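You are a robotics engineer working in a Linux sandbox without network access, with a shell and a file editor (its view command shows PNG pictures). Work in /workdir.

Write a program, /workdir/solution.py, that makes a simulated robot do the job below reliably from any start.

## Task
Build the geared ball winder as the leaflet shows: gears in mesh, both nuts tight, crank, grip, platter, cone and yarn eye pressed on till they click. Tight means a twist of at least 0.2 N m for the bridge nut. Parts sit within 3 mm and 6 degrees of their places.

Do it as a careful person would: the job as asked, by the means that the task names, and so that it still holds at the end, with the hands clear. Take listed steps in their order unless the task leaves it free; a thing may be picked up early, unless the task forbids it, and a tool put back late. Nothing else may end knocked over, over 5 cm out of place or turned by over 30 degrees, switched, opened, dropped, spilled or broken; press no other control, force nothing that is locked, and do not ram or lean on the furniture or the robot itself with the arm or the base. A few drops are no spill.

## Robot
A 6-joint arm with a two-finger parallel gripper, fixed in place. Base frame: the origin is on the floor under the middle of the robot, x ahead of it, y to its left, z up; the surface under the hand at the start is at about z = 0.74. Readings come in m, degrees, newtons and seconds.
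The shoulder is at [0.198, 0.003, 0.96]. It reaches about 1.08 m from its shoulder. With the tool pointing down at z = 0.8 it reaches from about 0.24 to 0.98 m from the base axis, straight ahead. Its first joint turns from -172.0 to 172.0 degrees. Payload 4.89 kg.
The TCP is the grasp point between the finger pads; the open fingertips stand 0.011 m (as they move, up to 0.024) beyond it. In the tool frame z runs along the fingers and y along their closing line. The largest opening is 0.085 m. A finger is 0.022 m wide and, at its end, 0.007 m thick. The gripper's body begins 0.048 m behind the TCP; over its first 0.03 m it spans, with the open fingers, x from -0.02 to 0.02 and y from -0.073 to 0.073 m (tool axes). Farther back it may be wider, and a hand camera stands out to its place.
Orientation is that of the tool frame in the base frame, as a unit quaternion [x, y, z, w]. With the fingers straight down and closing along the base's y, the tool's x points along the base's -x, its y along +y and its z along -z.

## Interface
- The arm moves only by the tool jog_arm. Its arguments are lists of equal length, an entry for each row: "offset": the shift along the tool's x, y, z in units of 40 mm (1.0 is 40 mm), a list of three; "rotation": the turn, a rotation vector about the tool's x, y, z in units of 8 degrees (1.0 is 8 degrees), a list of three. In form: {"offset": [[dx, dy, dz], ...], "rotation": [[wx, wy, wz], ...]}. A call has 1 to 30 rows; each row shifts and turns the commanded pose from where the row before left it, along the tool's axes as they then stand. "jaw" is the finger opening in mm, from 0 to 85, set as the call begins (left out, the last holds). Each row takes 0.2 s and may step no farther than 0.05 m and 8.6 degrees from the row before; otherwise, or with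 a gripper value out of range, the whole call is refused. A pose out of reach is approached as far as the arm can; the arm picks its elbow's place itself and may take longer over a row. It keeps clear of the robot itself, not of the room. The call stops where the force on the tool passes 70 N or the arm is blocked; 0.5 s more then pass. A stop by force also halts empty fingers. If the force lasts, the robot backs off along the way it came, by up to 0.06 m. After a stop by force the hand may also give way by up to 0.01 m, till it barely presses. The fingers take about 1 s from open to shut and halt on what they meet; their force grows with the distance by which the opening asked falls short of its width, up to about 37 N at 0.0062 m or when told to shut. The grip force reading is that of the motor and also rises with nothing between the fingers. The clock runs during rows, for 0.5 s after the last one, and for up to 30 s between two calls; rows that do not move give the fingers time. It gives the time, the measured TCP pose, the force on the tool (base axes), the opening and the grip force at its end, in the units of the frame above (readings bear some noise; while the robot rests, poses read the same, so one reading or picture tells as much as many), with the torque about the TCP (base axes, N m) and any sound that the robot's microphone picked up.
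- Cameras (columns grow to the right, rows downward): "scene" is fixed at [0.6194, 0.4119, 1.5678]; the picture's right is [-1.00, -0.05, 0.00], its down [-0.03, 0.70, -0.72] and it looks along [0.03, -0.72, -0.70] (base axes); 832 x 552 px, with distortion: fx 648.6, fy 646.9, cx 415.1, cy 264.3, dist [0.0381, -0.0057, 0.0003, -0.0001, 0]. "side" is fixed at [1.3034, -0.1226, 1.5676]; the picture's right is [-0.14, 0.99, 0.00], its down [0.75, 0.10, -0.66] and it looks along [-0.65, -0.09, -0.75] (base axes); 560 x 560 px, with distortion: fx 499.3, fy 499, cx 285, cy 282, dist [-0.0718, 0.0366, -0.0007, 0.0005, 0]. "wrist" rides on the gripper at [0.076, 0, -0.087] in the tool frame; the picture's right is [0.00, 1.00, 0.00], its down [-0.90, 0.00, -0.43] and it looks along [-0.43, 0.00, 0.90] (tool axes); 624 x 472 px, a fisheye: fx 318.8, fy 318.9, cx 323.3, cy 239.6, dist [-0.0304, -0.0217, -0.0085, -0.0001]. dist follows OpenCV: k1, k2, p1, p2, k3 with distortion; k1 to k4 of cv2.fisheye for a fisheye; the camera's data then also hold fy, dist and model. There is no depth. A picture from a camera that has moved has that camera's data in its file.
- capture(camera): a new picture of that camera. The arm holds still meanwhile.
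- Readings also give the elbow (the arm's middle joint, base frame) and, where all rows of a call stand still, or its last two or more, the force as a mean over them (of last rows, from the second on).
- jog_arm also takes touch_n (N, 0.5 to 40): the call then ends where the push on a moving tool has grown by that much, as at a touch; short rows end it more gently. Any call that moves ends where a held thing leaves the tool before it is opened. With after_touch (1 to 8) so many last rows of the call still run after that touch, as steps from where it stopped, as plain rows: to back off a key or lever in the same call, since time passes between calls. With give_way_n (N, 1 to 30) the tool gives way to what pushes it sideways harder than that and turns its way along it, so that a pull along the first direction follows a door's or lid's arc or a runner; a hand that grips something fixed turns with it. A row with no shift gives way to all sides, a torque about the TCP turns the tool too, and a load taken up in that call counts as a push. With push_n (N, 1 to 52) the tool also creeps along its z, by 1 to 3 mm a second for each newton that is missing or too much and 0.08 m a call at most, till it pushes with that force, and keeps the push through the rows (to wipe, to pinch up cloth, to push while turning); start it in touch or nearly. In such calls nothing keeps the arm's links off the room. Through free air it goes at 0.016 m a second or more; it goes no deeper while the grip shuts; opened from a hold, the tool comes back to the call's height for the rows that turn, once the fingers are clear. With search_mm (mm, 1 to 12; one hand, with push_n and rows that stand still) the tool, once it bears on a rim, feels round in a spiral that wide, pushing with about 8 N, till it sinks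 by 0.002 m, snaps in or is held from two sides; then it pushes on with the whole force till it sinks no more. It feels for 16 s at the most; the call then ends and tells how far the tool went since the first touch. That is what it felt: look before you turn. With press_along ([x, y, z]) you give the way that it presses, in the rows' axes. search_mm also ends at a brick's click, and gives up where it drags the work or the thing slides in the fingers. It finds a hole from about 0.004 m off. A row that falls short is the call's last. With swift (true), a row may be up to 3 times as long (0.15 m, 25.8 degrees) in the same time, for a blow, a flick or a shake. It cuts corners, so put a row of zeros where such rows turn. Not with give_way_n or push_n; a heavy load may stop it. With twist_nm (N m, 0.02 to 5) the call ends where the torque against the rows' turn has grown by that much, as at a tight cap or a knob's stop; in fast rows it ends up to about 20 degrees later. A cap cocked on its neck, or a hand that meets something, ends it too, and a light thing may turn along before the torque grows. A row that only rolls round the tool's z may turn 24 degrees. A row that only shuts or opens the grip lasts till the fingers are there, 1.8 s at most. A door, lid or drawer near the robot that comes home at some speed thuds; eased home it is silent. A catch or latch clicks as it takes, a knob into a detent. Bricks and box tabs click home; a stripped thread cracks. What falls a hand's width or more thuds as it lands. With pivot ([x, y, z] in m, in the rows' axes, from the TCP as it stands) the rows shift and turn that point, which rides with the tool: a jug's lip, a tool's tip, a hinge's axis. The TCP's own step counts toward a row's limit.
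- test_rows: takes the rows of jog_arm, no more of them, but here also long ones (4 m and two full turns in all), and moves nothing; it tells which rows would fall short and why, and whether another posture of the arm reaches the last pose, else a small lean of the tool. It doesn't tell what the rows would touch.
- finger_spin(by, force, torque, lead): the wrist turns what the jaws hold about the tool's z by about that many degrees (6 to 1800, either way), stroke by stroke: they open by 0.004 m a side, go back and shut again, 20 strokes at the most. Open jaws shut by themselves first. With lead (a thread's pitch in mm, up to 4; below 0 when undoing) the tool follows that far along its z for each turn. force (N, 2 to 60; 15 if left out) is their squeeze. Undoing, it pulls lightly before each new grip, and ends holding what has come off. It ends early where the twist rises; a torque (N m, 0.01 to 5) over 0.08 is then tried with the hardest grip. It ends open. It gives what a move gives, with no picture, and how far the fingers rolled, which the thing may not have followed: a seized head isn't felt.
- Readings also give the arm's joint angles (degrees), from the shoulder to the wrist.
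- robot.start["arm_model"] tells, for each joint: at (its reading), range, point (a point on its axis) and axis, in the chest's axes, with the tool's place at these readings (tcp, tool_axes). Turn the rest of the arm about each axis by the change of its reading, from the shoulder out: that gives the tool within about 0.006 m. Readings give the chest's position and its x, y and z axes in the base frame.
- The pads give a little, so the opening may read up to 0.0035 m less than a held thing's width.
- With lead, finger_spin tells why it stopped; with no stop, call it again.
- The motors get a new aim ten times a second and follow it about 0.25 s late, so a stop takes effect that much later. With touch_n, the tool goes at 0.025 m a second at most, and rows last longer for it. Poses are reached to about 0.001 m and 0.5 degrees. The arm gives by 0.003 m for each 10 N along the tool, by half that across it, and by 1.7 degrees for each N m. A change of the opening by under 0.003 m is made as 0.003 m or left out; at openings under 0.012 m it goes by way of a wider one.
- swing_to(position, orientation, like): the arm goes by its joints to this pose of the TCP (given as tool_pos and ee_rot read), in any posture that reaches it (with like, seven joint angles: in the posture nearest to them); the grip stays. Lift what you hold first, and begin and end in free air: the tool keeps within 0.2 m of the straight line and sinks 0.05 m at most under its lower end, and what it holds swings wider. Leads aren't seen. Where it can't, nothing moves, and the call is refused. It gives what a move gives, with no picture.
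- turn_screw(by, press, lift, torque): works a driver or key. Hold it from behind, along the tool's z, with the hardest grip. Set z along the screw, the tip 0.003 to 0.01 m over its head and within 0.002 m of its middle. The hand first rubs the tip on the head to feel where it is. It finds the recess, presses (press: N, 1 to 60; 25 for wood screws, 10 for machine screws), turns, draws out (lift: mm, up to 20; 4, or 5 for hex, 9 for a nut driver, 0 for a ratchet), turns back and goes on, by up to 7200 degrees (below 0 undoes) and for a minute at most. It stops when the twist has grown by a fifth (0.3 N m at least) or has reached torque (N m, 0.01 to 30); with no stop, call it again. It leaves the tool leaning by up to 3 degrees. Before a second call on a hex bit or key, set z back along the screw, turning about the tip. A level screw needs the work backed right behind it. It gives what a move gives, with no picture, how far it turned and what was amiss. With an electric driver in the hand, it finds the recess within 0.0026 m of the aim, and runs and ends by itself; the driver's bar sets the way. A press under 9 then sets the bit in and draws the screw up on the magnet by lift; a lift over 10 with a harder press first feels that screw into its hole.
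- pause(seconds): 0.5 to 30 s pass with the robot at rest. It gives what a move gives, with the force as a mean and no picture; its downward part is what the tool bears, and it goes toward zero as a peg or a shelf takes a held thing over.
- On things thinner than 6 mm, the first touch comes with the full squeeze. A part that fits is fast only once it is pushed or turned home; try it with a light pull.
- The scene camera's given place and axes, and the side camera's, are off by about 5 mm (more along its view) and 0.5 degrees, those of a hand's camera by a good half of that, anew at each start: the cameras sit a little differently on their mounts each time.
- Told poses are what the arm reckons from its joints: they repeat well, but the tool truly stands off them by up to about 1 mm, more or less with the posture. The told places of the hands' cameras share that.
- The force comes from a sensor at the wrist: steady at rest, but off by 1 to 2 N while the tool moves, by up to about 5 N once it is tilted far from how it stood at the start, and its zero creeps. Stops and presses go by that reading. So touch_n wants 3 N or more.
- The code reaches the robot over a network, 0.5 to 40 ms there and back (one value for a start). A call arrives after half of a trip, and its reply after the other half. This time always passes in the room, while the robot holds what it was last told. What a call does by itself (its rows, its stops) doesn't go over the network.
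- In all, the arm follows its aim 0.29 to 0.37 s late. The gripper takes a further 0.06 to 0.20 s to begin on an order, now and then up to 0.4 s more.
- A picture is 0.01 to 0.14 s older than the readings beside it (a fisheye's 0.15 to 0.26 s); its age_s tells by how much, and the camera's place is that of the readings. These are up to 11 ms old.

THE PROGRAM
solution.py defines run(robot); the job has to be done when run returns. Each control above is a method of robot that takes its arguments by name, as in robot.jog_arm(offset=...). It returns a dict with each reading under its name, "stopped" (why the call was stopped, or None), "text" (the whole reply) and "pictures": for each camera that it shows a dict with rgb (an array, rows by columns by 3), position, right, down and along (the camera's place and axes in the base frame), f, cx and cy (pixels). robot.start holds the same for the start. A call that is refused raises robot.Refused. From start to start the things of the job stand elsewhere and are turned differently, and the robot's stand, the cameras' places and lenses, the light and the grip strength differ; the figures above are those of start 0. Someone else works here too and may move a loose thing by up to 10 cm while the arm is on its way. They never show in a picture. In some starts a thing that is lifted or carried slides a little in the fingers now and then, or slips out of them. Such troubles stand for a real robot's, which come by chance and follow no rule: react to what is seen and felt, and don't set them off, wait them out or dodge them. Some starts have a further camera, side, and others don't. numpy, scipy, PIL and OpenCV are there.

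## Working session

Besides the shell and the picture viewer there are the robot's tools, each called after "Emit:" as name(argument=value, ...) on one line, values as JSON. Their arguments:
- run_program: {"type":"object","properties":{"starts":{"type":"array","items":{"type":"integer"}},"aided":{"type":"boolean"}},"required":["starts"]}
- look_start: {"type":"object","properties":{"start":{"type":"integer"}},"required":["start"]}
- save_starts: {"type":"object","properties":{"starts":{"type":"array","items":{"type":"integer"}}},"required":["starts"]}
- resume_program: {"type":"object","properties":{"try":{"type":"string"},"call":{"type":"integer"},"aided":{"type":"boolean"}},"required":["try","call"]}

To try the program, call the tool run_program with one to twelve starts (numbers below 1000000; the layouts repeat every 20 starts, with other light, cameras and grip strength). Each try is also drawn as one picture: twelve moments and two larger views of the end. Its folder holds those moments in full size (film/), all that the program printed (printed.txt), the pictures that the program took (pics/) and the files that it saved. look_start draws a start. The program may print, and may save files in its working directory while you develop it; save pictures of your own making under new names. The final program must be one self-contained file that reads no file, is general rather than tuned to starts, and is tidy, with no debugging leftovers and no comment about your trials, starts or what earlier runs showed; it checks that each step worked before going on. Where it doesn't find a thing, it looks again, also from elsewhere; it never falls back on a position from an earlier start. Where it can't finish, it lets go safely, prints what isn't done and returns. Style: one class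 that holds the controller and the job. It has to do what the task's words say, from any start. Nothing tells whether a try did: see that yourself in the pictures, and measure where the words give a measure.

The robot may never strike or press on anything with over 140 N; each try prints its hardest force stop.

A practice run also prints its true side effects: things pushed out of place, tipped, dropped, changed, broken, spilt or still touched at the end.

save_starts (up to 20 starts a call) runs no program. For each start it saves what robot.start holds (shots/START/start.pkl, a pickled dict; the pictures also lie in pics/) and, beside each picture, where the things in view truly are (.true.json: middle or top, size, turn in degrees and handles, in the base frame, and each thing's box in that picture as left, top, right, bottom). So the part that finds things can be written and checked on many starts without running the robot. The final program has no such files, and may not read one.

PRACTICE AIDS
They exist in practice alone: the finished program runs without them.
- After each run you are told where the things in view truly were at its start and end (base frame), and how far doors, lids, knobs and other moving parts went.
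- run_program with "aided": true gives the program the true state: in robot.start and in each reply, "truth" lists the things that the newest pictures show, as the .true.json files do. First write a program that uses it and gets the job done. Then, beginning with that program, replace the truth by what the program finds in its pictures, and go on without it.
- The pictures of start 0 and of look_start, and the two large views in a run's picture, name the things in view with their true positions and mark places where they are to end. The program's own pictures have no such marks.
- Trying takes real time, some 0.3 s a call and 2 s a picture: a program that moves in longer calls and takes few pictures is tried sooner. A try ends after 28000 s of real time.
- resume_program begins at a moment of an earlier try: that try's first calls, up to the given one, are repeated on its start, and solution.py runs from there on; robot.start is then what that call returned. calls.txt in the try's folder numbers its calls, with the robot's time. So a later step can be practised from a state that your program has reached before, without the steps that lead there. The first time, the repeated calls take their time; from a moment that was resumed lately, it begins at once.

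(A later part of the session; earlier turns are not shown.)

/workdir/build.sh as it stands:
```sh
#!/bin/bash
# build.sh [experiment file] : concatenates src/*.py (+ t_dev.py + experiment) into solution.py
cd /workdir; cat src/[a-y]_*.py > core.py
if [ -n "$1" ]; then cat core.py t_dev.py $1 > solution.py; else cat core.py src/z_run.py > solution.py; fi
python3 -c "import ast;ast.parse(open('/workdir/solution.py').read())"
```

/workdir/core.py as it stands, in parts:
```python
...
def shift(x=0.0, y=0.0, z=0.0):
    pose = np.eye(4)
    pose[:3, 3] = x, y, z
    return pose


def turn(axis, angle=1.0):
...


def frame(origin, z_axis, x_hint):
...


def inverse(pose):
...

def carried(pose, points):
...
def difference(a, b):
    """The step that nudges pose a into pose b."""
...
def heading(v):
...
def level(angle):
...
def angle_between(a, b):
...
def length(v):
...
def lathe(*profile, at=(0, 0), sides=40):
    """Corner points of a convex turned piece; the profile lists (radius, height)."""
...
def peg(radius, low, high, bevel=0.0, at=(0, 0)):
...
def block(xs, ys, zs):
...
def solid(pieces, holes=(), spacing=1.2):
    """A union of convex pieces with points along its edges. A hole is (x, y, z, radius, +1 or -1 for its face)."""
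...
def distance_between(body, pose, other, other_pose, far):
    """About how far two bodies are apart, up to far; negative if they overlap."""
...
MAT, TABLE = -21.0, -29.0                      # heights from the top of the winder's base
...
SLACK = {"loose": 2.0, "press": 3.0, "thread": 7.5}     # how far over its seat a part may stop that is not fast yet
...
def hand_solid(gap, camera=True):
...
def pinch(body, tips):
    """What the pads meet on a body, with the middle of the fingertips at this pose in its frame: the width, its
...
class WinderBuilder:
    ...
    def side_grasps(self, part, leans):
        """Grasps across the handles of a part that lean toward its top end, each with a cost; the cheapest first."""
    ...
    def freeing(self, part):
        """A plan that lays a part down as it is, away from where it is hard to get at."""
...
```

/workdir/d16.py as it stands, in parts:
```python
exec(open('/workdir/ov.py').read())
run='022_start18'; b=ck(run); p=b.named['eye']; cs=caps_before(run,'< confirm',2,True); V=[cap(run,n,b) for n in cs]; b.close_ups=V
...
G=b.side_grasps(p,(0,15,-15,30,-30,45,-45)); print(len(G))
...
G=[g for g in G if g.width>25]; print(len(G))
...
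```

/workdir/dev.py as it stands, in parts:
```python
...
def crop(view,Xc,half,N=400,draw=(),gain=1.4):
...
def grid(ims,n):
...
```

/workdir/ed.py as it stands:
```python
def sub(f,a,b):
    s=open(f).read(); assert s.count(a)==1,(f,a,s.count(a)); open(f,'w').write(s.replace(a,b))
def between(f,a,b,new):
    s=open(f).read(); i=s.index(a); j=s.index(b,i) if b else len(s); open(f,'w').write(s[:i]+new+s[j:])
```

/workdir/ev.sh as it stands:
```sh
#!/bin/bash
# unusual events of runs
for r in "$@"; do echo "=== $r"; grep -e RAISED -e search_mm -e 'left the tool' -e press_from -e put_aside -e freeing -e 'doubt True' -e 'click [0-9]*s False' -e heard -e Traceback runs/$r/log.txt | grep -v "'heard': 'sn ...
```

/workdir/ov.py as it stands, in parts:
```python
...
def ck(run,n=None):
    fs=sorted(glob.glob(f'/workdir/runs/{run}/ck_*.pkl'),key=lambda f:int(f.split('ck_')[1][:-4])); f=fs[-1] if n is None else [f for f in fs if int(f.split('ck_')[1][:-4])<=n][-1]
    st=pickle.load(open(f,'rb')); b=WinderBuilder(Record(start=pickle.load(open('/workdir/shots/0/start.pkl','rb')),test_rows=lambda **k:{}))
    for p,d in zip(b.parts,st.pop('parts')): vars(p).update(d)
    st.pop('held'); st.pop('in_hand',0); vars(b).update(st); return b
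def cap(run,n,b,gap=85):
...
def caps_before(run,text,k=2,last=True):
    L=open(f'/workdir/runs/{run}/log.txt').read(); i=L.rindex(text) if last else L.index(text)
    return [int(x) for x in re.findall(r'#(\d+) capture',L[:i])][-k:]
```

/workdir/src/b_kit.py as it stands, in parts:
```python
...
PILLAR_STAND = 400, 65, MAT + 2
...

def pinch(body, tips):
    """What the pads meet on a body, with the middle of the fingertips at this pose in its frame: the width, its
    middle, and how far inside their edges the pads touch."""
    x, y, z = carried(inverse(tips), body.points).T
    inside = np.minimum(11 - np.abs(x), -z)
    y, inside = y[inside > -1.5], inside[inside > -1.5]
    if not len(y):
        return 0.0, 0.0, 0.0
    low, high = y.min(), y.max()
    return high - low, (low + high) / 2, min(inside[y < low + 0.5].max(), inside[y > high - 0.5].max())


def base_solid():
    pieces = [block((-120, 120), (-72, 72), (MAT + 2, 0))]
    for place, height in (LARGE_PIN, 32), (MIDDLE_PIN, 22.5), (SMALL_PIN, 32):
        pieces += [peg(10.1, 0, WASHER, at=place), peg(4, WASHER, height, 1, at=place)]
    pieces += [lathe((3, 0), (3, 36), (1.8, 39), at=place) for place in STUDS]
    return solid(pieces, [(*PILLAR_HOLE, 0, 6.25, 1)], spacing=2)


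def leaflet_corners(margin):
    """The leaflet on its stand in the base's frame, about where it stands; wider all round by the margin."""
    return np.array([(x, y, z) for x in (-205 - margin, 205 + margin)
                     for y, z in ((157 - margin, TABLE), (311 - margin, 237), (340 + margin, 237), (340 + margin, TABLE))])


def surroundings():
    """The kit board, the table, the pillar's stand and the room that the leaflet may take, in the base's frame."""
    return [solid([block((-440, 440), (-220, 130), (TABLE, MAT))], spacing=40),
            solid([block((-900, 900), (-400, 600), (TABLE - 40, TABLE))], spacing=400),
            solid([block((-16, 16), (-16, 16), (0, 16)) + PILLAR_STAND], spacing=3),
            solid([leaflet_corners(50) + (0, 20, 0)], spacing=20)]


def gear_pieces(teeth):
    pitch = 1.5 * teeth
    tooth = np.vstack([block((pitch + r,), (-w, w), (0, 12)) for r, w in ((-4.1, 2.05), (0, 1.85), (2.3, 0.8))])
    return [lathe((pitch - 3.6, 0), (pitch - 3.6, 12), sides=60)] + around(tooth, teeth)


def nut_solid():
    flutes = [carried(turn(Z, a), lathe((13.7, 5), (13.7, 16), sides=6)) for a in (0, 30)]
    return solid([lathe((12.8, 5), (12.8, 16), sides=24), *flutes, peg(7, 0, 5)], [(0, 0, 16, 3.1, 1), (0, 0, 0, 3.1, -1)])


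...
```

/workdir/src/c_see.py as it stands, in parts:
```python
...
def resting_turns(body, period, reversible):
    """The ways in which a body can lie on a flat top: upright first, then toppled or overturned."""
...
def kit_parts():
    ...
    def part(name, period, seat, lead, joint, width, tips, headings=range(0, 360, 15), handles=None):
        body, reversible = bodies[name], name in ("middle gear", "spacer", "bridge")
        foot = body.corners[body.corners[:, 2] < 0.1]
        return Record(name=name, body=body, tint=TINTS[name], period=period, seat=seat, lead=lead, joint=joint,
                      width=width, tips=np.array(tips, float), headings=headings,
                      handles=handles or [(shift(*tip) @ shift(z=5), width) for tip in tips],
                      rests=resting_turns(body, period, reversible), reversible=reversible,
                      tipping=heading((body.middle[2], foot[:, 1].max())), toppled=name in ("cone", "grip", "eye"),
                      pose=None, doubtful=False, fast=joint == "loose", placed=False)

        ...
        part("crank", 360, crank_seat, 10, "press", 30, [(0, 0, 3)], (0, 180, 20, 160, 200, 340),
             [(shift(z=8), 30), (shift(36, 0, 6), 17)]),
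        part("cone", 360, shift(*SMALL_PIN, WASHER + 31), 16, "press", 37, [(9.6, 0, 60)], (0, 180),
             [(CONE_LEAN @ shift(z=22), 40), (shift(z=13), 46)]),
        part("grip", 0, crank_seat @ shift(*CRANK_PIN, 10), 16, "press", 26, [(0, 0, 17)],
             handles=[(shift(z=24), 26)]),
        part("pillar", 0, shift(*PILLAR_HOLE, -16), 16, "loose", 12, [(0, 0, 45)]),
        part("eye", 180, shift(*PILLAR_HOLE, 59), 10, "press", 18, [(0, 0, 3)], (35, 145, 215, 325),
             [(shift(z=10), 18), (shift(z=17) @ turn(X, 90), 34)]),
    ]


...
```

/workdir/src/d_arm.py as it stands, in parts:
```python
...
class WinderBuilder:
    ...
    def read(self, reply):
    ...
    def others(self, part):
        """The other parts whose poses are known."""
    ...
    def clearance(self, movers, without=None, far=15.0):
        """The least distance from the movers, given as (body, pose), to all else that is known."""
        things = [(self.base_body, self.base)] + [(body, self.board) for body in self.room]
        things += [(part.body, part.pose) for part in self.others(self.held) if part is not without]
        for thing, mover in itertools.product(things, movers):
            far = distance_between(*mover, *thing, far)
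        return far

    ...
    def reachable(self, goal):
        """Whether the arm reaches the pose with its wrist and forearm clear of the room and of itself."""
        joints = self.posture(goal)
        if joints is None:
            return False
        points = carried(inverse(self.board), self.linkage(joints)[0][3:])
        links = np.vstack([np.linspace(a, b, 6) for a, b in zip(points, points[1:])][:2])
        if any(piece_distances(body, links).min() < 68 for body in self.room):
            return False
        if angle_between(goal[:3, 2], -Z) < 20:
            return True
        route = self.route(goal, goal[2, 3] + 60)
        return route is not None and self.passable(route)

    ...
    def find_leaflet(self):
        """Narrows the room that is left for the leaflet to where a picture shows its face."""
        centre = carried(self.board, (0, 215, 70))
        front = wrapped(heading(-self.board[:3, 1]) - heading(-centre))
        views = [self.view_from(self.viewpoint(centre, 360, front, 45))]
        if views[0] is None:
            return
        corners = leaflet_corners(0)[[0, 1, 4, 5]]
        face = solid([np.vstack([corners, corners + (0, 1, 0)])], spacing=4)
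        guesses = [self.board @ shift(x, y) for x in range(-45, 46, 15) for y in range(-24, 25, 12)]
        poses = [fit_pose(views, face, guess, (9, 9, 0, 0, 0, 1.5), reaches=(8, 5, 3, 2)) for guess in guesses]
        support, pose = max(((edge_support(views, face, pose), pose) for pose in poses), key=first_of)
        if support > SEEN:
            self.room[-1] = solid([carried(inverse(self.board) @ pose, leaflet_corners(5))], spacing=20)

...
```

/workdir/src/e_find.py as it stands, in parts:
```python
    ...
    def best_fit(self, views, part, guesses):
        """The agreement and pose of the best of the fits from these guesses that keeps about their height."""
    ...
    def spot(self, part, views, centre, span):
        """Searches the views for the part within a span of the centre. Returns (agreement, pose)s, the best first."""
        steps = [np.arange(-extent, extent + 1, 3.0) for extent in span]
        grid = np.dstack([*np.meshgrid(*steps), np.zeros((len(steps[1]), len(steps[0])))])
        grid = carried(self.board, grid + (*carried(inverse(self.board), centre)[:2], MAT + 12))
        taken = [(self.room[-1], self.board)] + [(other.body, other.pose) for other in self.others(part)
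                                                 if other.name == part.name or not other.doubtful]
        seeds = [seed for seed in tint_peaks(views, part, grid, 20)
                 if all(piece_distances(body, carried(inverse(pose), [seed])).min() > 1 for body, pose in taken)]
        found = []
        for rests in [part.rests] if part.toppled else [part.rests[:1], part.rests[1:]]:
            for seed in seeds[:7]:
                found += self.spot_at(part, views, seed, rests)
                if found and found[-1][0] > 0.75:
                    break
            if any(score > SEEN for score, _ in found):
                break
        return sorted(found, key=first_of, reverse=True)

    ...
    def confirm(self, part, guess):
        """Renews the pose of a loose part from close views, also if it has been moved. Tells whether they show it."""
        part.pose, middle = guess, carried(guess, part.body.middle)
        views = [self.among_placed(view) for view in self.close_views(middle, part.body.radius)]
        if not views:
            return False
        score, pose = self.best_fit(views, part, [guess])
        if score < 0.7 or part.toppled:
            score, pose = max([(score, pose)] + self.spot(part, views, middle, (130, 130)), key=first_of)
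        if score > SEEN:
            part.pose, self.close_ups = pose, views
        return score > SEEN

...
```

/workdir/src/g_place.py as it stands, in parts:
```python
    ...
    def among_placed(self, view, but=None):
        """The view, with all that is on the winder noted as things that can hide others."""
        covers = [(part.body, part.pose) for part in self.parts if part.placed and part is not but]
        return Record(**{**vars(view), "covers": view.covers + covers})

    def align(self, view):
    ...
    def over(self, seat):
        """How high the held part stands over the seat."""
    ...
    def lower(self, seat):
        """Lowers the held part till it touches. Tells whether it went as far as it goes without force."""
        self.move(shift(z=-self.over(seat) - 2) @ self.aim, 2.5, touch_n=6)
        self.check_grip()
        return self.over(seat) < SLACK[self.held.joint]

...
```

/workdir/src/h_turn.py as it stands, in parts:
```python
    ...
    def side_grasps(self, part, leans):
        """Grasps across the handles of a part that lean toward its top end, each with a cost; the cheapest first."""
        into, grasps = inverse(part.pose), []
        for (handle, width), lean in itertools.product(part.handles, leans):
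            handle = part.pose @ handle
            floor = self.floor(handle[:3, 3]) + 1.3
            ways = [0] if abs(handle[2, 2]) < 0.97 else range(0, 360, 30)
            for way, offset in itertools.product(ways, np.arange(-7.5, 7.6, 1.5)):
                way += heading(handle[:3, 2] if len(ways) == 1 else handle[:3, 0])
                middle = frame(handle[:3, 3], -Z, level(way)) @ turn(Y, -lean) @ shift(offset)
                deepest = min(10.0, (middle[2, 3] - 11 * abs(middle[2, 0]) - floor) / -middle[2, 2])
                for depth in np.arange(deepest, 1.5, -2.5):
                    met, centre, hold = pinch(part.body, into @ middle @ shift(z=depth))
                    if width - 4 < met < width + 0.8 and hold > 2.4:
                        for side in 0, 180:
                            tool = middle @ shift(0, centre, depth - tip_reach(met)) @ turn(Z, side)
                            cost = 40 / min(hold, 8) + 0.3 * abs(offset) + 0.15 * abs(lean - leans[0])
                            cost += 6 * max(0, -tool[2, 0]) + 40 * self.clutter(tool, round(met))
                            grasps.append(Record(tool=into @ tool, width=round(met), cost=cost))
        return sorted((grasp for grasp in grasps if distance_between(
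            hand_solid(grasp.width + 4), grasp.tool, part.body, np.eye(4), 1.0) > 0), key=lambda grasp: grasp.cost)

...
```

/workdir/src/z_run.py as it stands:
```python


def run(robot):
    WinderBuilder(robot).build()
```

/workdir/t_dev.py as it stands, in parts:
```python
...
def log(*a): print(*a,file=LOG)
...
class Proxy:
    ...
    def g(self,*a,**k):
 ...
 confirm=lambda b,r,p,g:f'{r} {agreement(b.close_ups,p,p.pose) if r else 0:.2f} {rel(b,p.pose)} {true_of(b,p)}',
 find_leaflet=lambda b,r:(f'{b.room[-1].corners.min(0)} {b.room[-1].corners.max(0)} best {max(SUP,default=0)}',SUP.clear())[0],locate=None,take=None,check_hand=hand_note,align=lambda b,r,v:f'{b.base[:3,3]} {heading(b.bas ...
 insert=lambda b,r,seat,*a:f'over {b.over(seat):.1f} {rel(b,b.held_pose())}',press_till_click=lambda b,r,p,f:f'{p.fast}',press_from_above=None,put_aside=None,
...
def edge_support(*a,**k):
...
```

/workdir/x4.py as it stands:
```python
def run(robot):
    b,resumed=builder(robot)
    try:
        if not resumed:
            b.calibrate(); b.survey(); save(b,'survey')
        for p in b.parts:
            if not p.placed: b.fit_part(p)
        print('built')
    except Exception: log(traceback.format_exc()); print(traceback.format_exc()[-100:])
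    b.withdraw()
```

View /workdir/v/a.png

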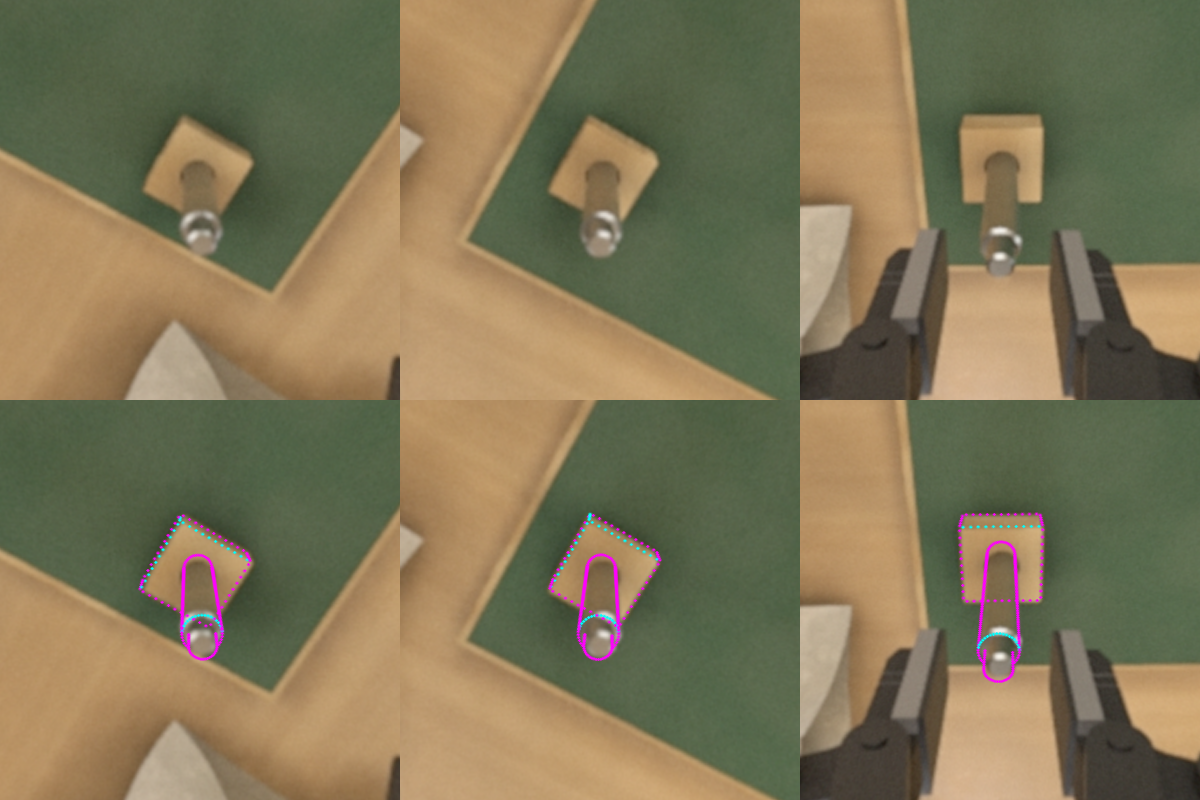

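```bash
cd /workdir && export OMP_NUM_THREADS=1 && cat >> d16.py <<'E'
print(difference(b.board,b.base)); g=G[0]; t=p.pose@g.tool; print((inverse(b.board)@t).round(1),(inverse(b.board)@p.pose).round(1))
for r in b.room: print(distance_between(hand_solid(g.width+7),t,r,b.board,9))
cv2.imwrite('v/a.png',grid([crop(v,carried(p.pose,p.body.middle),60,500,[(p.body,p.pose),(solid([block((380,440),(-60,100),(TABLE,MAT))],spacing=2),b.board)]) for v in V],2))
E
python3 d16.py | tail -14
```

```text
33 9.5 0 [457.7  30.5  -4.2] [-2.9, -3.3] True
33 9.5 0 [457.7  30.5  -4.2] [-2.9, -3.3] False
[-0.24  0.07  0.14  0.    0.   -0.03]
[[ -0.7  -0.7   0.  455.2]
 [ -0.7   0.7   0.   28.4]
 [ -0.    0.   -1.   -4.1]
 [  0.    0.    0.    1. ]] [[ -1.    0.2   0.1 454.2]
 [  0.1   0.2   1.   14. ]
 [  0.2   1.   -0.2 -17.4]
 [  0.    0.    0.    1. ]]
-2.1015021681016997
2.101291401167405
8.753139636679059
9
```

View /workdir/v/a.png

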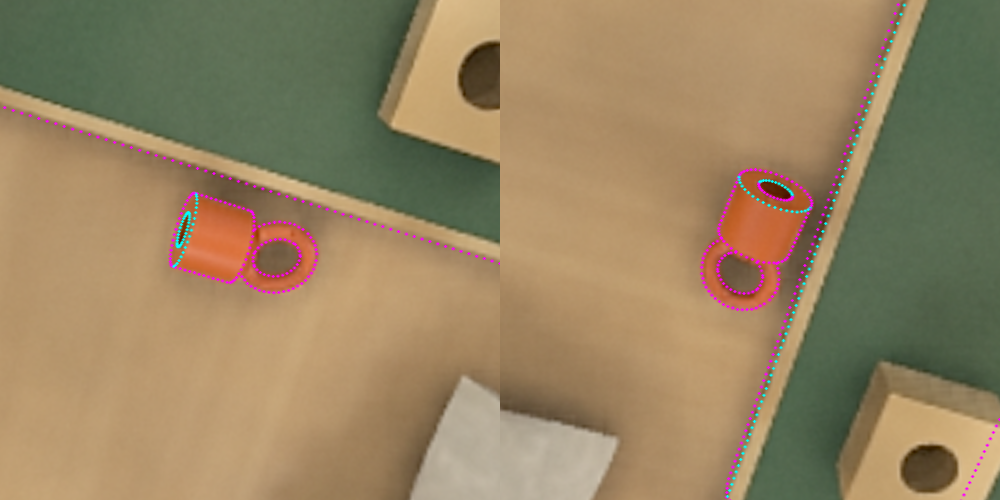

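```bash
cd /workdir && export OMP_NUM_THREADS=1 && python3 - <<'E'
exec(open('/workdir/ed.py').read())
sub('src/h_turn.py','''            ways = [0] if abs(handle[2, 2]) < 0.97 else range(0, 360, 30)
            for way, offset in itertools.product(ways, np.arange(-7.5, 7.6, 1.5)):
                way += heading(handle[:3, 2] if len(ways) == 1 else handle[:3, 0])
''','''            ways = [heading(handle[:3, 2])] if abs(handle[2, 2]) < 0.97 else []
            if abs(handle[2, 2]) > 0.75:
                ways += list(heading(handle[:3, 0]) + np.arange(0, 360, 30))
            for way, offset in itertools.product(ways, np.arange(-7.5, 7.6, 1.5)):
''')
between('src/b_kit.py','def leaflet_corners','def gear_pieces','''def leaflet_corners(margin):
    """The leaflet on its stand in the base's frame, about where it stands; wider all round by the margin."""
    side = (157 - margin, TABLE), (311 - margin, 237), (340 + margin, 237), (340 + margin, TABLE)
    return np.array([(x, y, z) for x in (-205 - margin, 205 + margin) for y, z in side])


def surroundings():
    """The kit board, the table, the pillar's stand and the room that the leaflet may take, in the base's frame."""
    return {"board": solid([block((-440, 440), (-220, 130), (TABLE, MAT))], spacing=40),
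            "table": solid([block((-900, 900), (-400, 600), (TABLE - 40, TABLE))], spacing=400),
            "stand": solid([block((-16, 16), (-16, 16), (0, 16)) + PILLAR_STAND], spacing=3),
            "leaflet": solid([leaflet_corners(50) + (0, 20, 0)], spacing=20)}


''')
sub('src/b_kit.py','''    return solid([lathe((12.8, 5), (12.8, 16), sides=24), *flutes, peg(7, 0, 5)], [(0, 0, 16, 3.1, 1), (0, 0, 0, 3.1, -1)])
''','''    holes = (0, 0, 16, 3.1, 1), (0, 0, 0, 3.1, -1)
    return solid([lathe((12.8, 5), (12.8, 16), sides=24), *flutes, peg(7, 0, 5)], holes)
''')
sub('src/d_arm.py','[(body, self.board) for body in self.room]','[(body, self.board) for body in self.room.values()]')
sub('src/d_arm.py','< 68 for body in self.room):','< 68 for body in self.room.values()):')
sub('src/d_arm.py','self.room[-1] = solid','self.room["leaflet"] = solid')
sub('src/e_find.py','''        taken = [(self.room[-1], self.board)] + [(other.body, other.pose) for other in self.others(part)
                                                 if other.name == part.name or not other.doubtful]
''','''        taken = [(other.body, other.pose) for other in self.others(part) if other.name == part.name or not other.doubtful]
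        taken.append((self.room["leaflet"], self.board))
''')
sub('src/g_place.py','''        """The view, with all that is on the winder noted as things that can hide others."""
        covers = [(part.body, part.pose) for part in self.parts if part.placed and part is not but]
        return Record(**{**vars(view), "covers": view.covers + covers})
''','''        """The view, with the pillar's stand and all that is on the winder noted as things that can hide others."""
        covers = [(part.body, part.pose) for part in self.parts if part.placed and part is not but]
        return Record(**{**vars(view), "covers": view.covers + covers + [(self.room["stand"], self.board)]})
''')
sub('src/e_find.py','''        if score < 0.7 or part.toppled:
            score, pose = max([(score, pose)] + self.spot(part, views, middle, (130, 130)), key=first_of)
''','''        if score < 0.7 or part.toppled:
            score, pose = max([(score, pose)] + self.spot(part, views, middle, (130, 130)),
                              key=lambda fit: fit[0] - 0.1 * (length(carried(fit[1], part.body.middle) - middle) > 20))
''')
sub('src/c_see.py','rests=resting_turns(body, period, reversible), reversible=reversible,','rests=resting_turns(body, period, reversible),')
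sub('t_dev.py',"{b.room[-1].corners.min(0)} {b.room[-1].corners.max(0)}",'{b.room["leaflet"].corners.min(0)} {b.room["leaflet"].corners.max(0)}')
sub('ov.py',"vars(b).update(st); return b","vars(b).update(st); b.room=b.room if isinstance(b.room,dict) else dict(zip(('board','table','stand','leaflet'),b.room)); return b")
E
./build.sh x4.py; sed -i 's/^for r in b.room.*$//; s/^cv2.imwrite.*$//' d16.py; python3 d16.py | tail -24 | head -16
cat > d17.py <<'E'
exec(open('/workdir/ov.py').read())
for run in ['022_start17','022_start12','022_start13','022_start15','022_start20','021_start9']:
    L=open(f'runs/{run}/log.txt').read(); i=L.index('> fit_part pillar'); cs=[int(x) for x in re.findall(r'#(\d+) capture',L[i:])][:3]
    b=ck(run,cs[0]); p=b.named['pillar']; V=[b.among_placed(cap(run,n,b)) for n in cs]
    s,pose=b.best_fit(V[:2],p,[b.board@shift(*PILLAR_STAND)]); print(run,round(s,2),(inverse(b.board)@pose)[:3,3].round(1),[round(edge_support([v],p.body,pose),2) for v in V])
E
python3 d17.py
```

```text
18 5.9 0 [np.float64(-0.9), np.float64(-2.2)] True
18 5.9 0 [np.float64(-0.9), np.float64(-2.2)] True
None
256
33 6.7 0 [455.5  28.5  -4.2] [-2.9, -3.3] True
33 6.7 0 [455.5  28.5  -4.2] [-2.9, -3.3] False
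33 6.8 0 [456.6  29.5  -4.2] [-2.9, -3.3] True
33 6.8 0 [456.6  29.5  -4.2] [-2.9, -3.3] False
33 7.6 0 [454.3  27.5  -4.2] [-2.9, -3.3] True
33 7.6 0 [454.3  27.5  -4.2] [-2.9, -3.3] False
33 8.9 0 [456.6  29.5  -1.7] [-0.4, -2.2] True
33 8.9 0 [456.6  29.5  -1.7] [-0.4, -2.2] False
33 9.4 0 [455.5  28.5  -1.7] [-0.4, -2.2] True
33 9.4 0 [455.5  28.5  -1.7] [-0.4, -2.2] False
33 9.5 0 [457.7  30.5  -4.2] [-2.9, -3.3] True
33 9.5 0 [457.7  30.5  -4.2] [-2.9, -3.3] False
022_start17 0.65 [399.9  66.5 -19. ] [0.58, 0.72, 0.64]
022_start12 0.68 [400.1  65.3 -20.7] [0.66, 0.7, 0.64]
022_start13 0.75 [400.1  66.1 -19. ] [0.73, 0.78, 0.76]
022_start15 0.72 [400.2  63.9 -19. ] [0.69, 0.74, 0.74]
022_start20 0.71 [400.2  65.9 -19. ] [0.66, 0.76, 0.66]
021_start9 0.77 [400.   64.2 -20.6] [0.77, 0.78, 0.58]
```

```bash
cd /workdir && export OMP_NUM_THREADS=1 && cat > d16.py <<'E'
exec(open('/workdir/ov.py').read())
run='022_start18'; b=ck(run); p=b.named['eye']; cs=caps_before(run,'< confirm',2,True); V=[cap(run,n,b) for n in cs]; b.close_ups=V
p.toppled=True; s,p.pose=b.spot(p,V,carried(b.base,(454,14,-20)),(60,60))[0]
G=[g for g in b.side_grasps(p,(0,15,-15,30,-30,45,-45)) if g.width>25]
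from collections import Counter
print(Counter((round(heading((inverse(b.board)@p.pose@g.tool)[:3,1])),round(angle_between((p.pose@g.tool)[:3,2],-Z)),g.width) for g in G))
h=p.pose@p.handles[1][0]; print((inverse(b.board)@h).round(2))
for d in (3,5,7): print(pinch(p.body,inverse(p.pose)@frame(h[:3,3],-Z,level(heading(h[:3,0])))@shift(z=d)))
r=b.freeing(p); print(r and (r[0].width,r[1],r[0].cost,(inverse(b.base)@p.pose@r[0].tool).round(1)))
E
python3 d16.py
```

```text
Counter({(-126, 0, 34): 20, (54, 0, 34): 20, (132, 15, 33): 17, (-48, 15, 33): 17, (144, 15, 30): 16, (-36, 15, 30): 16, (-126, 15, 34): 16, (54, 15, 34): 16, (132, 0, 33): 14, (-48, 0, 33): 14, (-36, 0, 30): 12, (144, 0, 30): 12, (-126, 30, 34): 10, (54, 30, 34): 10, (132, 30, 33): 9, (-48, 30, 33): 9, (-126, 45, 34): 6, (54, 45, 34): 6, (144, 30, 30): 4, (-36, 30, 30): 4, (-48, 45, 33): 4, (132, 45, 33): 4})
[[ -0.98   0.06  -0.21 455.2 ]
 [  0.1    0.98  -0.18  30.65]
 [  0.19  -0.2   -0.96 -20.74]
 [  0.     0.     0.     1.  ]]
(np.float64(34.89968227263342), np.float64(-0.8771342933212658), np.float64(1.0746730641193238))
(np.float64(35.03246529866618), np.float64(-0.9435258063376466), np.float64(2.93362203406896))
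(np.float64(35.03246529866618), np.float64(-0.9435258063376466), np.float64(4.662926539187926))
None
```

```bash
cd /workdir && export OMP_NUM_THREADS=1 && python3 - <<'E'
exec(open('/workdir/ed.py').read())
between('src/b_kit.py','def pinch','def base_solid','''def pinch(body, tips):
    """What the pads meet on a body, with the middle of the fingertips at this pose in its frame: the width, its
    middle, and how far inside their edges the pads touch (0 unless they touch opposite each other)."""
    x, y, z = carried(inverse(tips), body.points).T
    inside = np.minimum(11 - np.abs(x), -z)
    x, y, inside = x[inside > -1.5], y[inside > -1.5], inside[inside > -1.5]
    if not len(y):
        return 0.0, 0.0, 0.0
    one, other, width = y < y.min() + 0.5, y > y.max() - 0.5, np.ptp(y)
    opposite = max(x[one].min() - x[other].max(), x[other].min() - x[one].max()) < 0.08 * width
    return width, y.min() + width / 2, opposite * min(inside[one].max(), inside[other].max())


''')
sub('src/c_see.py',"turn(X, 90), 34)","turn(X, 90), 35)")
E
./build.sh x4.py; python3 d16.py; cat d5.py
```

```text
Counter({(114, 0, 35): 44, (-66, 0, 35): 44, (114, 15, 35): 38, (-66, 15, 35): 38, (-96, 0, 35): 22, (84, 0, 35): 22, (-126, 0, 34): 20, (54, 0, 34): 20, (114, 30, 35): 20, (-66, 30, 35): 20, (-66, 45, 35): 12, (114, 45, 35): 12, (-96, 15, 35): 8, (84, 15, 35): 8, (54, 15, 34): 4, (-126, 15, 34): 4, (-48, 45, 33): 2, (54, 30, 34): 2, (54, 45, 34): 2, (-126, 30, 34): 2, (132, 45, 33): 2, (-126, 45, 34): 2})
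[[ -0.98   0.06  -0.21 455.2 ]
 [  0.1    0.98  -0.18  30.65]
 [  0.19  -0.2   -0.96 -20.74]
 [  0.     0.     0.     1.  ]]
(np.float64(34.89968227263342), np.float64(-0.8771342933212658), np.float64(1.0746730641193238))
(np.float64(35.03246529866618), np.float64(-0.9435258063376466), np.float64(2.93362203406896))
(np.float64(35.03246529866618), np.float64(-0.9435258063376466), np.float64(4.662926539187926))
(35, 51, np.float64(14.587062798435065), array([[  1. ,  -0.1,   0. , 458.3],
       [ -0.1,  -1. ,   0. ,  29.6],
       [  0. ,  -0. ,  -1. ,  -4.4],
       [  0. ,   0. ,   0. ,   1. ]]))
exec(open('/workdir/ov.py').read())
b=ck('017_start1',80)
for p in b.parts: p.pose=None
seen=set()
for p in b.parts:
  if p.name in seen or (sys.argv[1:] and p.name.split()[0] not in sys.argv[1:]): continue
  seen.add(p.name)
  for rest in p.rests[1:]:
    pose=turn(Z,30)@rest; p.pose=b.base@shift(280,-120,MAT-lowest(p.body,pose))@pose
    t=time.time(); r=b.righting(p); out=None
    if r:
        g=r[0]; out=f'w{g.width} o{r[1]} cost {g.cost:.1f} leans {angle_between((p.pose@g.tool)[:3,2],-Z):.0f} {angle_between((r[2]@g.tool)[:3,2],-Z):.0f} cam {(p.pose@g.tool)[2,0]:.1f} end tilt {angle_between(r[2][:3,2],Z):.0f} hold {pinch(p.body,g.tool@shift(z=tip_reach(g.width)))[2]:.1f}'
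    print(p.name,f'tip {p.tipping:.0f} lies',round(angle_between(rest[:3,2],Z)),f'{time.time()-t:.1f}s',out,flush=True)
  p.pose=None
```

```bash
cd /workdir && export OMP_NUM_THREADS=1 && python3 - <<'E'
exec(open('/workdir/ed.py').read())
sub('src/g_place.py',"return self.over(seat) < SLACK[self.held.joint]","return self.over(seat) < SLACK[self.held.joint] + 2")
E
./build.sh x4.py; python3 d5.py
```

```text
large gear tip 69 lies 149 1.2s None
large gear tip 69 lies 180 0.9s None
small gear tip 48 lies 121 0.2s w22 o38 cost 13.2 leans 40 71 cam -0.6 end tilt 10 hold 5.9
small gear tip 48 lies 180 0.7s None
middle gear tip 77 lies 90 0.4s w53 o69 cost 5.0 leans 45 30 cam 0.7 end tilt 15 hold 9.7
spacer tip 51 lies 90 0.2s w18 o34 cost 7.3 leans 50 30 cam 0.8 end tilt 10 hold 7.1
bridge tip 87 lies 90 0.2s None
nut tip 41 lies 90 0.6s w27 o43 cost 5.9 leans 45 45 cam 0.7 end tilt 0 hold 8.2
nut tip 41 lies 180 0.6s w27 o43 cost 10.8 leans 60 30 cam 0.9 end tilt 90 hold 6.3
platter tip 75 lies 180 0.3s None
crank tip 49 lies 180 4.0s w30 o46 cost 5.0 leans 45 45 cam 0.7 end tilt 90 hold 10.8
crank tip 49 lies 107 0.1s None
crank tip 49 lies 136 0.1s None
crank tip 49 lies 136 0.1s None
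crank tip 49 lies 107 0.1s None
cone tip 28 lies 86 1.4s w46 o62 cost 5.0 leans 45 41 cam 0.7 end tilt 0 hold 10.5
cone tip 28 lies 169 4.1s w46 o62 cost 5.0 leans 45 34 cam 0.7 end tilt 112 hold 11.0
cone tip 28 lies 88 1.4s w46 o62 cost 5.0 leans 45 43 cam 0.7 end tilt 0 hold 10.5
cone tip 28 lies 95 1.3s w46 o62 cost 5.0 leans 45 50 cam 0.7 end tilt 0 hold 10.1
cone tip 28 lies 102 1.3s w46 o62 cost 5.8 leans 50 52 cam 0.8 end tilt 0 hold 9.9
cone tip 28 lies 105 1.4s w46 o62 cost 6.5 leans 55 50 cam 0.8 end tilt 0 hold 10.1
cone tip 28 lies 102 1.3s w46 o62 cost 5.8 leans 50 52 cam 0.8 end tilt 0 hold 9.9
cone tip 28 lies 95 1.3s w46 o62 cost 5.0 leans 45 50 cam 0.7 end tilt 0 hold 10.1
cone tip 28 lies 88 1.3s w46 o62 cost 5.0 leans 45 43 cam 0.7 end tilt 0 hold 10.5
grip tip 27 lies 83 0.5s w26 o42 cost 5.0 leans 45 38 cam 0.7 end tilt 0 hold 10.2
grip tip 27 lies 180 4.1s w26 o42 cost 6.9 leans 55 35 cam 0.8 end tilt 90 hold 7.5
pillar tip 8 lies 90 0.2s w12 o28 cost 10.8 leans 45 45 cam 0.7 end tilt 0 hold 4.5
eye tip 28 lies 88 0.6s w18 o34 cost 8.7 leans 60 28 cam 0.9 end tilt 0 hold 7.1
eye tip 28 lies 98 0.5s w18 o34 cost 6.6 leans 45 42 cam 0.7 end tilt 11 hold 6.5
eye tip 28 lies 111 0.7s w19 o35 cost 7.8 leans 45 48 cam 0.7 end tilt 18 hold 5.4
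eye tip 28 lies 98 0.5s w18 o34 cost 6.6 leans 45 42 cam 0.7 end tilt 11 hold 6.5
```

Emit:
run_program(starts=[18,11,8,0], aided=true)

```text
start 18: the program ran to its end; ended at 1036 s after 518 calls; force stops 0; side effects: none; picture: runs/024_start18/film.png
truly, at the start (base frame, m): large gear middle [0.739, -0.272, 0.766], turned -135.0 degrees; middle gear middle [0.63, -0.201, 0.754], turned -147.0 degrees; small gear middle [0.757, -0.051, 0.766], turned -118.0 degrees; gear bridge middle [0.817, -0.145, 0.76], turned -135.0 degrees; bridge spacer middle [0.542, -0.174, 0.755], turned -28.0 degrees; bridge spacer middle [0.535, -0.219, 0.755], turned 78.0 degrees; guide pillar middle [0.301, -0.718, 0.792], turned -135.0 degrees; bridge nut middle [0.687, -0.392, 0.756], turned 36.0 degrees; bridge nut middle [0.424, -0.263, 0.756], turned -68.0 degrees; winder crank middle [0.279, -0.493, 0.761], turned 49.0 degrees; crank grip middle [0.183, -0.564, 0.76], turned -105.0 degrees; cone platter middle [0.37, -0.607, 0.758], turned -16.0 degrees; winding cone middle [0.236, -0.584, 0.769], turned -80.0 degrees; yarn eye middle [0.238, -0.733, 0.748], turned 39.0 degrees; ball winder kit board middle [0.506, -0.357, 0.753], turned -135.0 degrees; ball winder base middle [0.538, -0.389, 0.777], turned -135.0 degrees
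truly, at the end (base frame, m): large gear middle [0.58, -0.347, 0.789], turned -147.0 degrees; middle gear middle [0.53, -0.396, 0.777], turned -101.0 degrees; small gear middle [0.501, -0.426, 0.789], turned -165.0 degrees; gear bridge middle [0.531, -0.395, 0.787], turned -135.0 degrees; bridge spacer middle [0.491, -0.356, 0.776], turned -43.0 degrees; bridge spacer middle [0.57, -0.435, 0.776], turned 58.0 degrees; guide pillar middle [0.426, -0.424, 0.795], turned -112.0 degrees; bridge nut middle [0.57, -0.435, 0.799], turned 15.0 degrees; bridge nut middle [0.491, -0.356, 0.799], turned -105.0 degrees; winder crank middle [0.597, -0.33, 0.81], turned -135.0 degrees; crank grip middle [0.617, -0.31, 0.827], turned 170.0 degrees; cone platter middle [0.501, -0.426, 0.808], turned 0.0 degrees; winding cone middle [0.499, -0.428, 0.846], turned -133.0 degrees; yarn eye middle [0.426, -0.424, 0.845], turned 46.0 degrees; ball winder base middle [0.537, -0.389, 0.777], turned -135.0 degrees; ball winder kit board middle [0.506, -0.357, 0.753], turned -135.0 degrees
built

start 11: the program ran to its end; ended at 1022 s after 485 calls; force stops 0; side effects: none; picture: runs/024_start11/film.png
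truly, at the start (base frame, m): large gear middle [0.739, -0.272, 0.766], turned -135.0 degrees; middle gear middle [0.64, -0.209, 0.754], turned -135.0 degrees; small gear middle [0.69, -0.154, 0.766], turned -108.0 degrees; gear bridge middle [0.817, -0.145, 0.76], turned -135.0 degrees; bridge spacer middle [0.436, -0.294, 0.755], turned 58.0 degrees; bridge spacer middle [0.569, -0.182, 0.755], turned -64.0 degrees; guide pillar middle [0.301, -0.718, 0.792], turned -135.0 degrees; bridge nut middle [0.392, -0.344, 0.756], turned -1.0 degrees; bridge nut middle [0.352, -0.39, 0.756], turned -7.0 degrees; winder crank middle [0.161, -0.62, 0.761], turned 24.0 degrees; crank grip middle [0.256, -0.635, 0.76], turned -161.0 degrees; cone platter middle [0.203, -0.507, 0.758], turned 46.0 degrees; winding cone middle [0.367, -0.556, 0.769], turned -19.0 degrees; yarn eye middle [0.32, -0.771, 0.756], turned 120.0 degrees
truly, at the end (base frame, m): large gear middle [0.58, -0.347, 0.789], turned -147.0 degrees; middle gear middle [0.53, -0.396, 0.777], turned -101.0 degrees; small gear middle [0.501, -0.426, 0.789], turned -136.0 degrees; gear bridge middle [0.53, -0.396, 0.787], turned -135.0 degrees; bridge spacer middle [0.491, -0.356, 0.776], turned 56.0 degrees; bridge spacer middle [0.57, -0.435, 0.776], turned -96.0 degrees; guide pillar middle [0.426, -0.424, 0.795], turned -102.0 degrees; bridge nut middle [0.491, -0.356, 0.799], turned -49.0 degrees; bridge nut middle [0.57, -0.435, 0.799], turned -57.0 degrees; winder crank middle [0.597, -0.33, 0.81], turned -135.0 degrees; crank grip middle [0.617, -0.31, 0.827], turned 18.0 degrees; cone platter middle [0.501, -0.426, 0.808], turned 73.0 degrees; winding cone middle [0.499, -0.428, 0.846], turned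 -135.0 degrees; yarn eye middle [0.426, -0.424, 0.845], turned 46.0 degrees; ball winder base middle [0.537, -0.389, 0.777], turned -135.0 degrees; ball winder kit board middle [0.506, -0.357, 0.753], turned -135.0 degrees
built

start 8: the program ran to its end; ended at 1036 s after 494 calls; force stops 0; side effects: none; picture: runs/024_start8/film.png
truly, at the start (base frame, m): large gear middle [0.916, -0.237, 0.766], turned -135.0 degrees; middle gear middle [0.811, -0.147, 0.754], turned -173.0 degrees; small gear middle [0.853, -0.02, 0.766], turned 110.0 degrees; gear bridge middle [0.994, -0.109, 0.76], turned -135.0 degrees; bridge spacer middle [0.641, -0.258, 0.755], turned 132.0 degrees; bridge spacer middle [0.618, -0.233, 0.755], turned -118.0 degrees; guide pillar middle [0.478, -0.682, 0.792], turned -135.0 degrees; bridge nut middle [0.605, -0.314, 0.756], turned -130.0 degrees; bridge nut middle [0.549, -0.321, 0.756], turned 118.0 degrees; winder crank middle [0.518, -0.472, 0.761], turned 94.0 degrees; crank grip middle [0.409, -0.419, 0.76], turned 149.0 degrees; cone platter middle [0.535, -0.602, 0.758], turned -59.0 degrees; winding cone middle [0.408, -0.737, 0.759], turned -59.0 degrees; yarn eye middle [0.354, -0.549, 0.756], turned 66.0 degrees; ball winder kit board middle [0.682, -0.321, 0.753], turned -135.0 degrees
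truly, at the end (base frame, m): large gear middle [0.757, -0.311, 0.789], turned -136.0 degrees; middle gear middle [0.707, -0.36, 0.777], turned -146.0 degrees; small gear middle [0.678, -0.39, 0.789], turned 75.0 degrees; gear bridge middle [0.708, -0.361, 0.787], turned -135.0 degrees; bridge spacer middle [0.668, -0.321, 0.776], turned 119.0 degrees; bridge spacer middle [0.747, -0.4, 0.776], turned -125.0 degrees; guide pillar middle [0.603, -0.388, 0.795], turned -102.0 degrees; bridge nut middle [0.668, -0.32, 0.799], turned -133.0 degrees; bridge nut middle [0.747, -0.4, 0.799], turned 102.0 degrees; winder crank middle [0.774, -0.295, 0.81], turned -136.0 degrees; crank grip middle [0.794, -0.275, 0.827], turned -164.0 degrees; cone platter middle [0.678, -0.39, 0.808], turned -46.0 degrees; winding cone middle [0.676, -0.392, 0.846], turned -135.0 degrees; yarn eye middle [0.603, -0.388, 0.845], turned 45.0 degrees; ball winder base middle [0.715, -0.353, 0.777], turned -135.0 degrees; ball winder kit board middle [0.683, -0.321, 0.753], turned -135.0 degrees
built

start 0: the program ran to its end; ended at 1085 s after 513 calls; force stops 0; side effects: none; picture: runs/024_start0/film.png
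truly, at the start (base frame, m): large gear middle [0.892, -0.159, 0.766], turned -42.0 degrees; middle gear middle [0.781, -0.138, 0.754], turned -135.0 degrees; small gear middle [0.841, -0.012, 0.766], turned -158.0 degrees; gear bridge middle [0.958, -0.074, 0.76], turned -135.0 degrees; bridge spacer middle [0.718, -0.12, 0.755], turned 67.0 degrees; bridge spacer middle [0.622, -0.213, 0.755], turned 172.0 degrees; guide pillar middle [0.442, -0.647, 0.792], turned -135.0 degrees; bridge nut middle [0.535, -0.23, 0.756], turned 94.0 degrees; bridge nut middle [0.809, -0.212, 0.756], turned 43.0 degrees; winder crank middle [0.397, -0.616, 0.761], turned 25.0 degrees; crank grip middle [0.45, -0.523, 0.76], turned 41.0 degrees; cone platter middle [0.537, -0.596, 0.758], turned 121.0 degrees; winding cone middle [0.242, -0.705, 0.759], turned 40.0 degrees; yarn eye middle [0.409, -0.403, 0.756], turned -113.0 degrees; cream napkin middle [0.414, -0.826, 0.762], its own corners [[0.521, -0.834, 0.741], [0.408, -0.893, 0.741], [0.343, -0.919, 0.741], [0.431, -0.766, 0.785]], 24% lying open
truly, at the end (base frame, m): large gear middle [0.722, -0.276, 0.789], turned -51.0 degrees; middle gear middle [0.673, -0.325, 0.777], turned -101.0 degrees; small gear middle [0.642, -0.356, 0.789], turned 164.0 degrees; gear bridge middle [0.672, -0.325, 0.787], turned -135.0 degrees; bridge spacer middle [0.712, -0.364, 0.776], turned 47.0 degrees; bridge spacer middle [0.632, -0.285, 0.776], turned 156.0 degrees; guide pillar middle [0.568, -0.353, 0.795], turned -105.0 degrees; bridge nut middle [0.633, -0.285, 0.799], turned 75.0 degrees; bridge nut middle [0.712, -0.365, 0.799], turned 13.0 degrees; winder crank middle [0.739, -0.26, 0.81], turned -135.0 degrees; crank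 grip middle [0.759, -0.24, 0.827], turned 142.0 degrees; cone platter middle [0.642, -0.356, 0.808], turned 134.0 degrees; winding cone middle [0.64, -0.358, 0.846], turned -134.0 degrees; yarn eye middle [0.568, -0.353, 0.845], turned 45.0 degrees; ball winder base middle [0.679, -0.318, 0.777], turned -135.0 degrees; ball winder kit board middle [0.647, -0.286, 0.753], turned -135.0 degrees
built
```

```bash
cd /workdir && N=6 W=140 ./ev.sh 024_start18 024_start11 024_start8 024_start0; cp -r src src_bak3; ./build.sh; awk 'length>120{print FILENAME": "FNR": "length}' src/*.py; wc solution.py
```

```text
=== 024_start18
< close_on RAISED RuntimeError('the large gear is not where it was') ['0.04']
  #197 t286 jog_ar4  p[-17.7  68.5  70.4] F[-0.2  0.5 -0.1] g0.0 stopped in row 4: the held thing left the tool; the commanded pose is now t
< hover RAISED RuntimeError('the arm was stopped on its way (stopped in row 4: the held thing left the tool; the commanded pose is now the m
> freeing eye
< freeing 3s w35 o42 lean 0 cost 11.8 [336.72  -1.68  -9.58] tilt100.8 yaw-95.2 
=== 024_start11
  #179 t268 jog_ar7 {'push_n': 9, , 'search_mm': 3} p[10.3 28.8 37.2] F[-0.   1.4  6.7] g54.0 stopped in row 7: it sank and bears again, or 
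  #420 t936 jog_ar7 {'push_n': 9, , 'search_mm': 3} p[100.8 -55.   53.6] F[-0.   1.3  7.1] g12.0 stopped in row 7: it sank and bears again, 
=== 024_start8
< close_on RAISED RuntimeError('the spacer is not where it was') ['0.01']
> freeing cone
< freeing 2s w46 o62 lean 0 cost 5.0 [318.69  42.84   6.55] tilt104.2 yaw-136.8 
=== 024_start0
  #172 t268 jog_ar7 {'push_n': 9, , 'search_mm': 3} p[ 10.3 -28.8  35.9] F[0.2 0.5 5. ] g54.0 stopped in row 7: it sank and bears again, or 
< close_on RAISED RuntimeError('the platter is not where it was') ['0.07']
> freeing cone
< freeing 1s w46 o62 lean 0 cost 5.0 [ 113.45 -117.56    6.69] tilt104.3 yaw-30.2 
src/d_arm.py: 221: 123
src/e_find.py: 62: 122
src/e_find.py: 98: 121
src/h_turn.py: 67: 122
src/h_turn.py: 73: 121
 1541  9543 79757 solution.py
```

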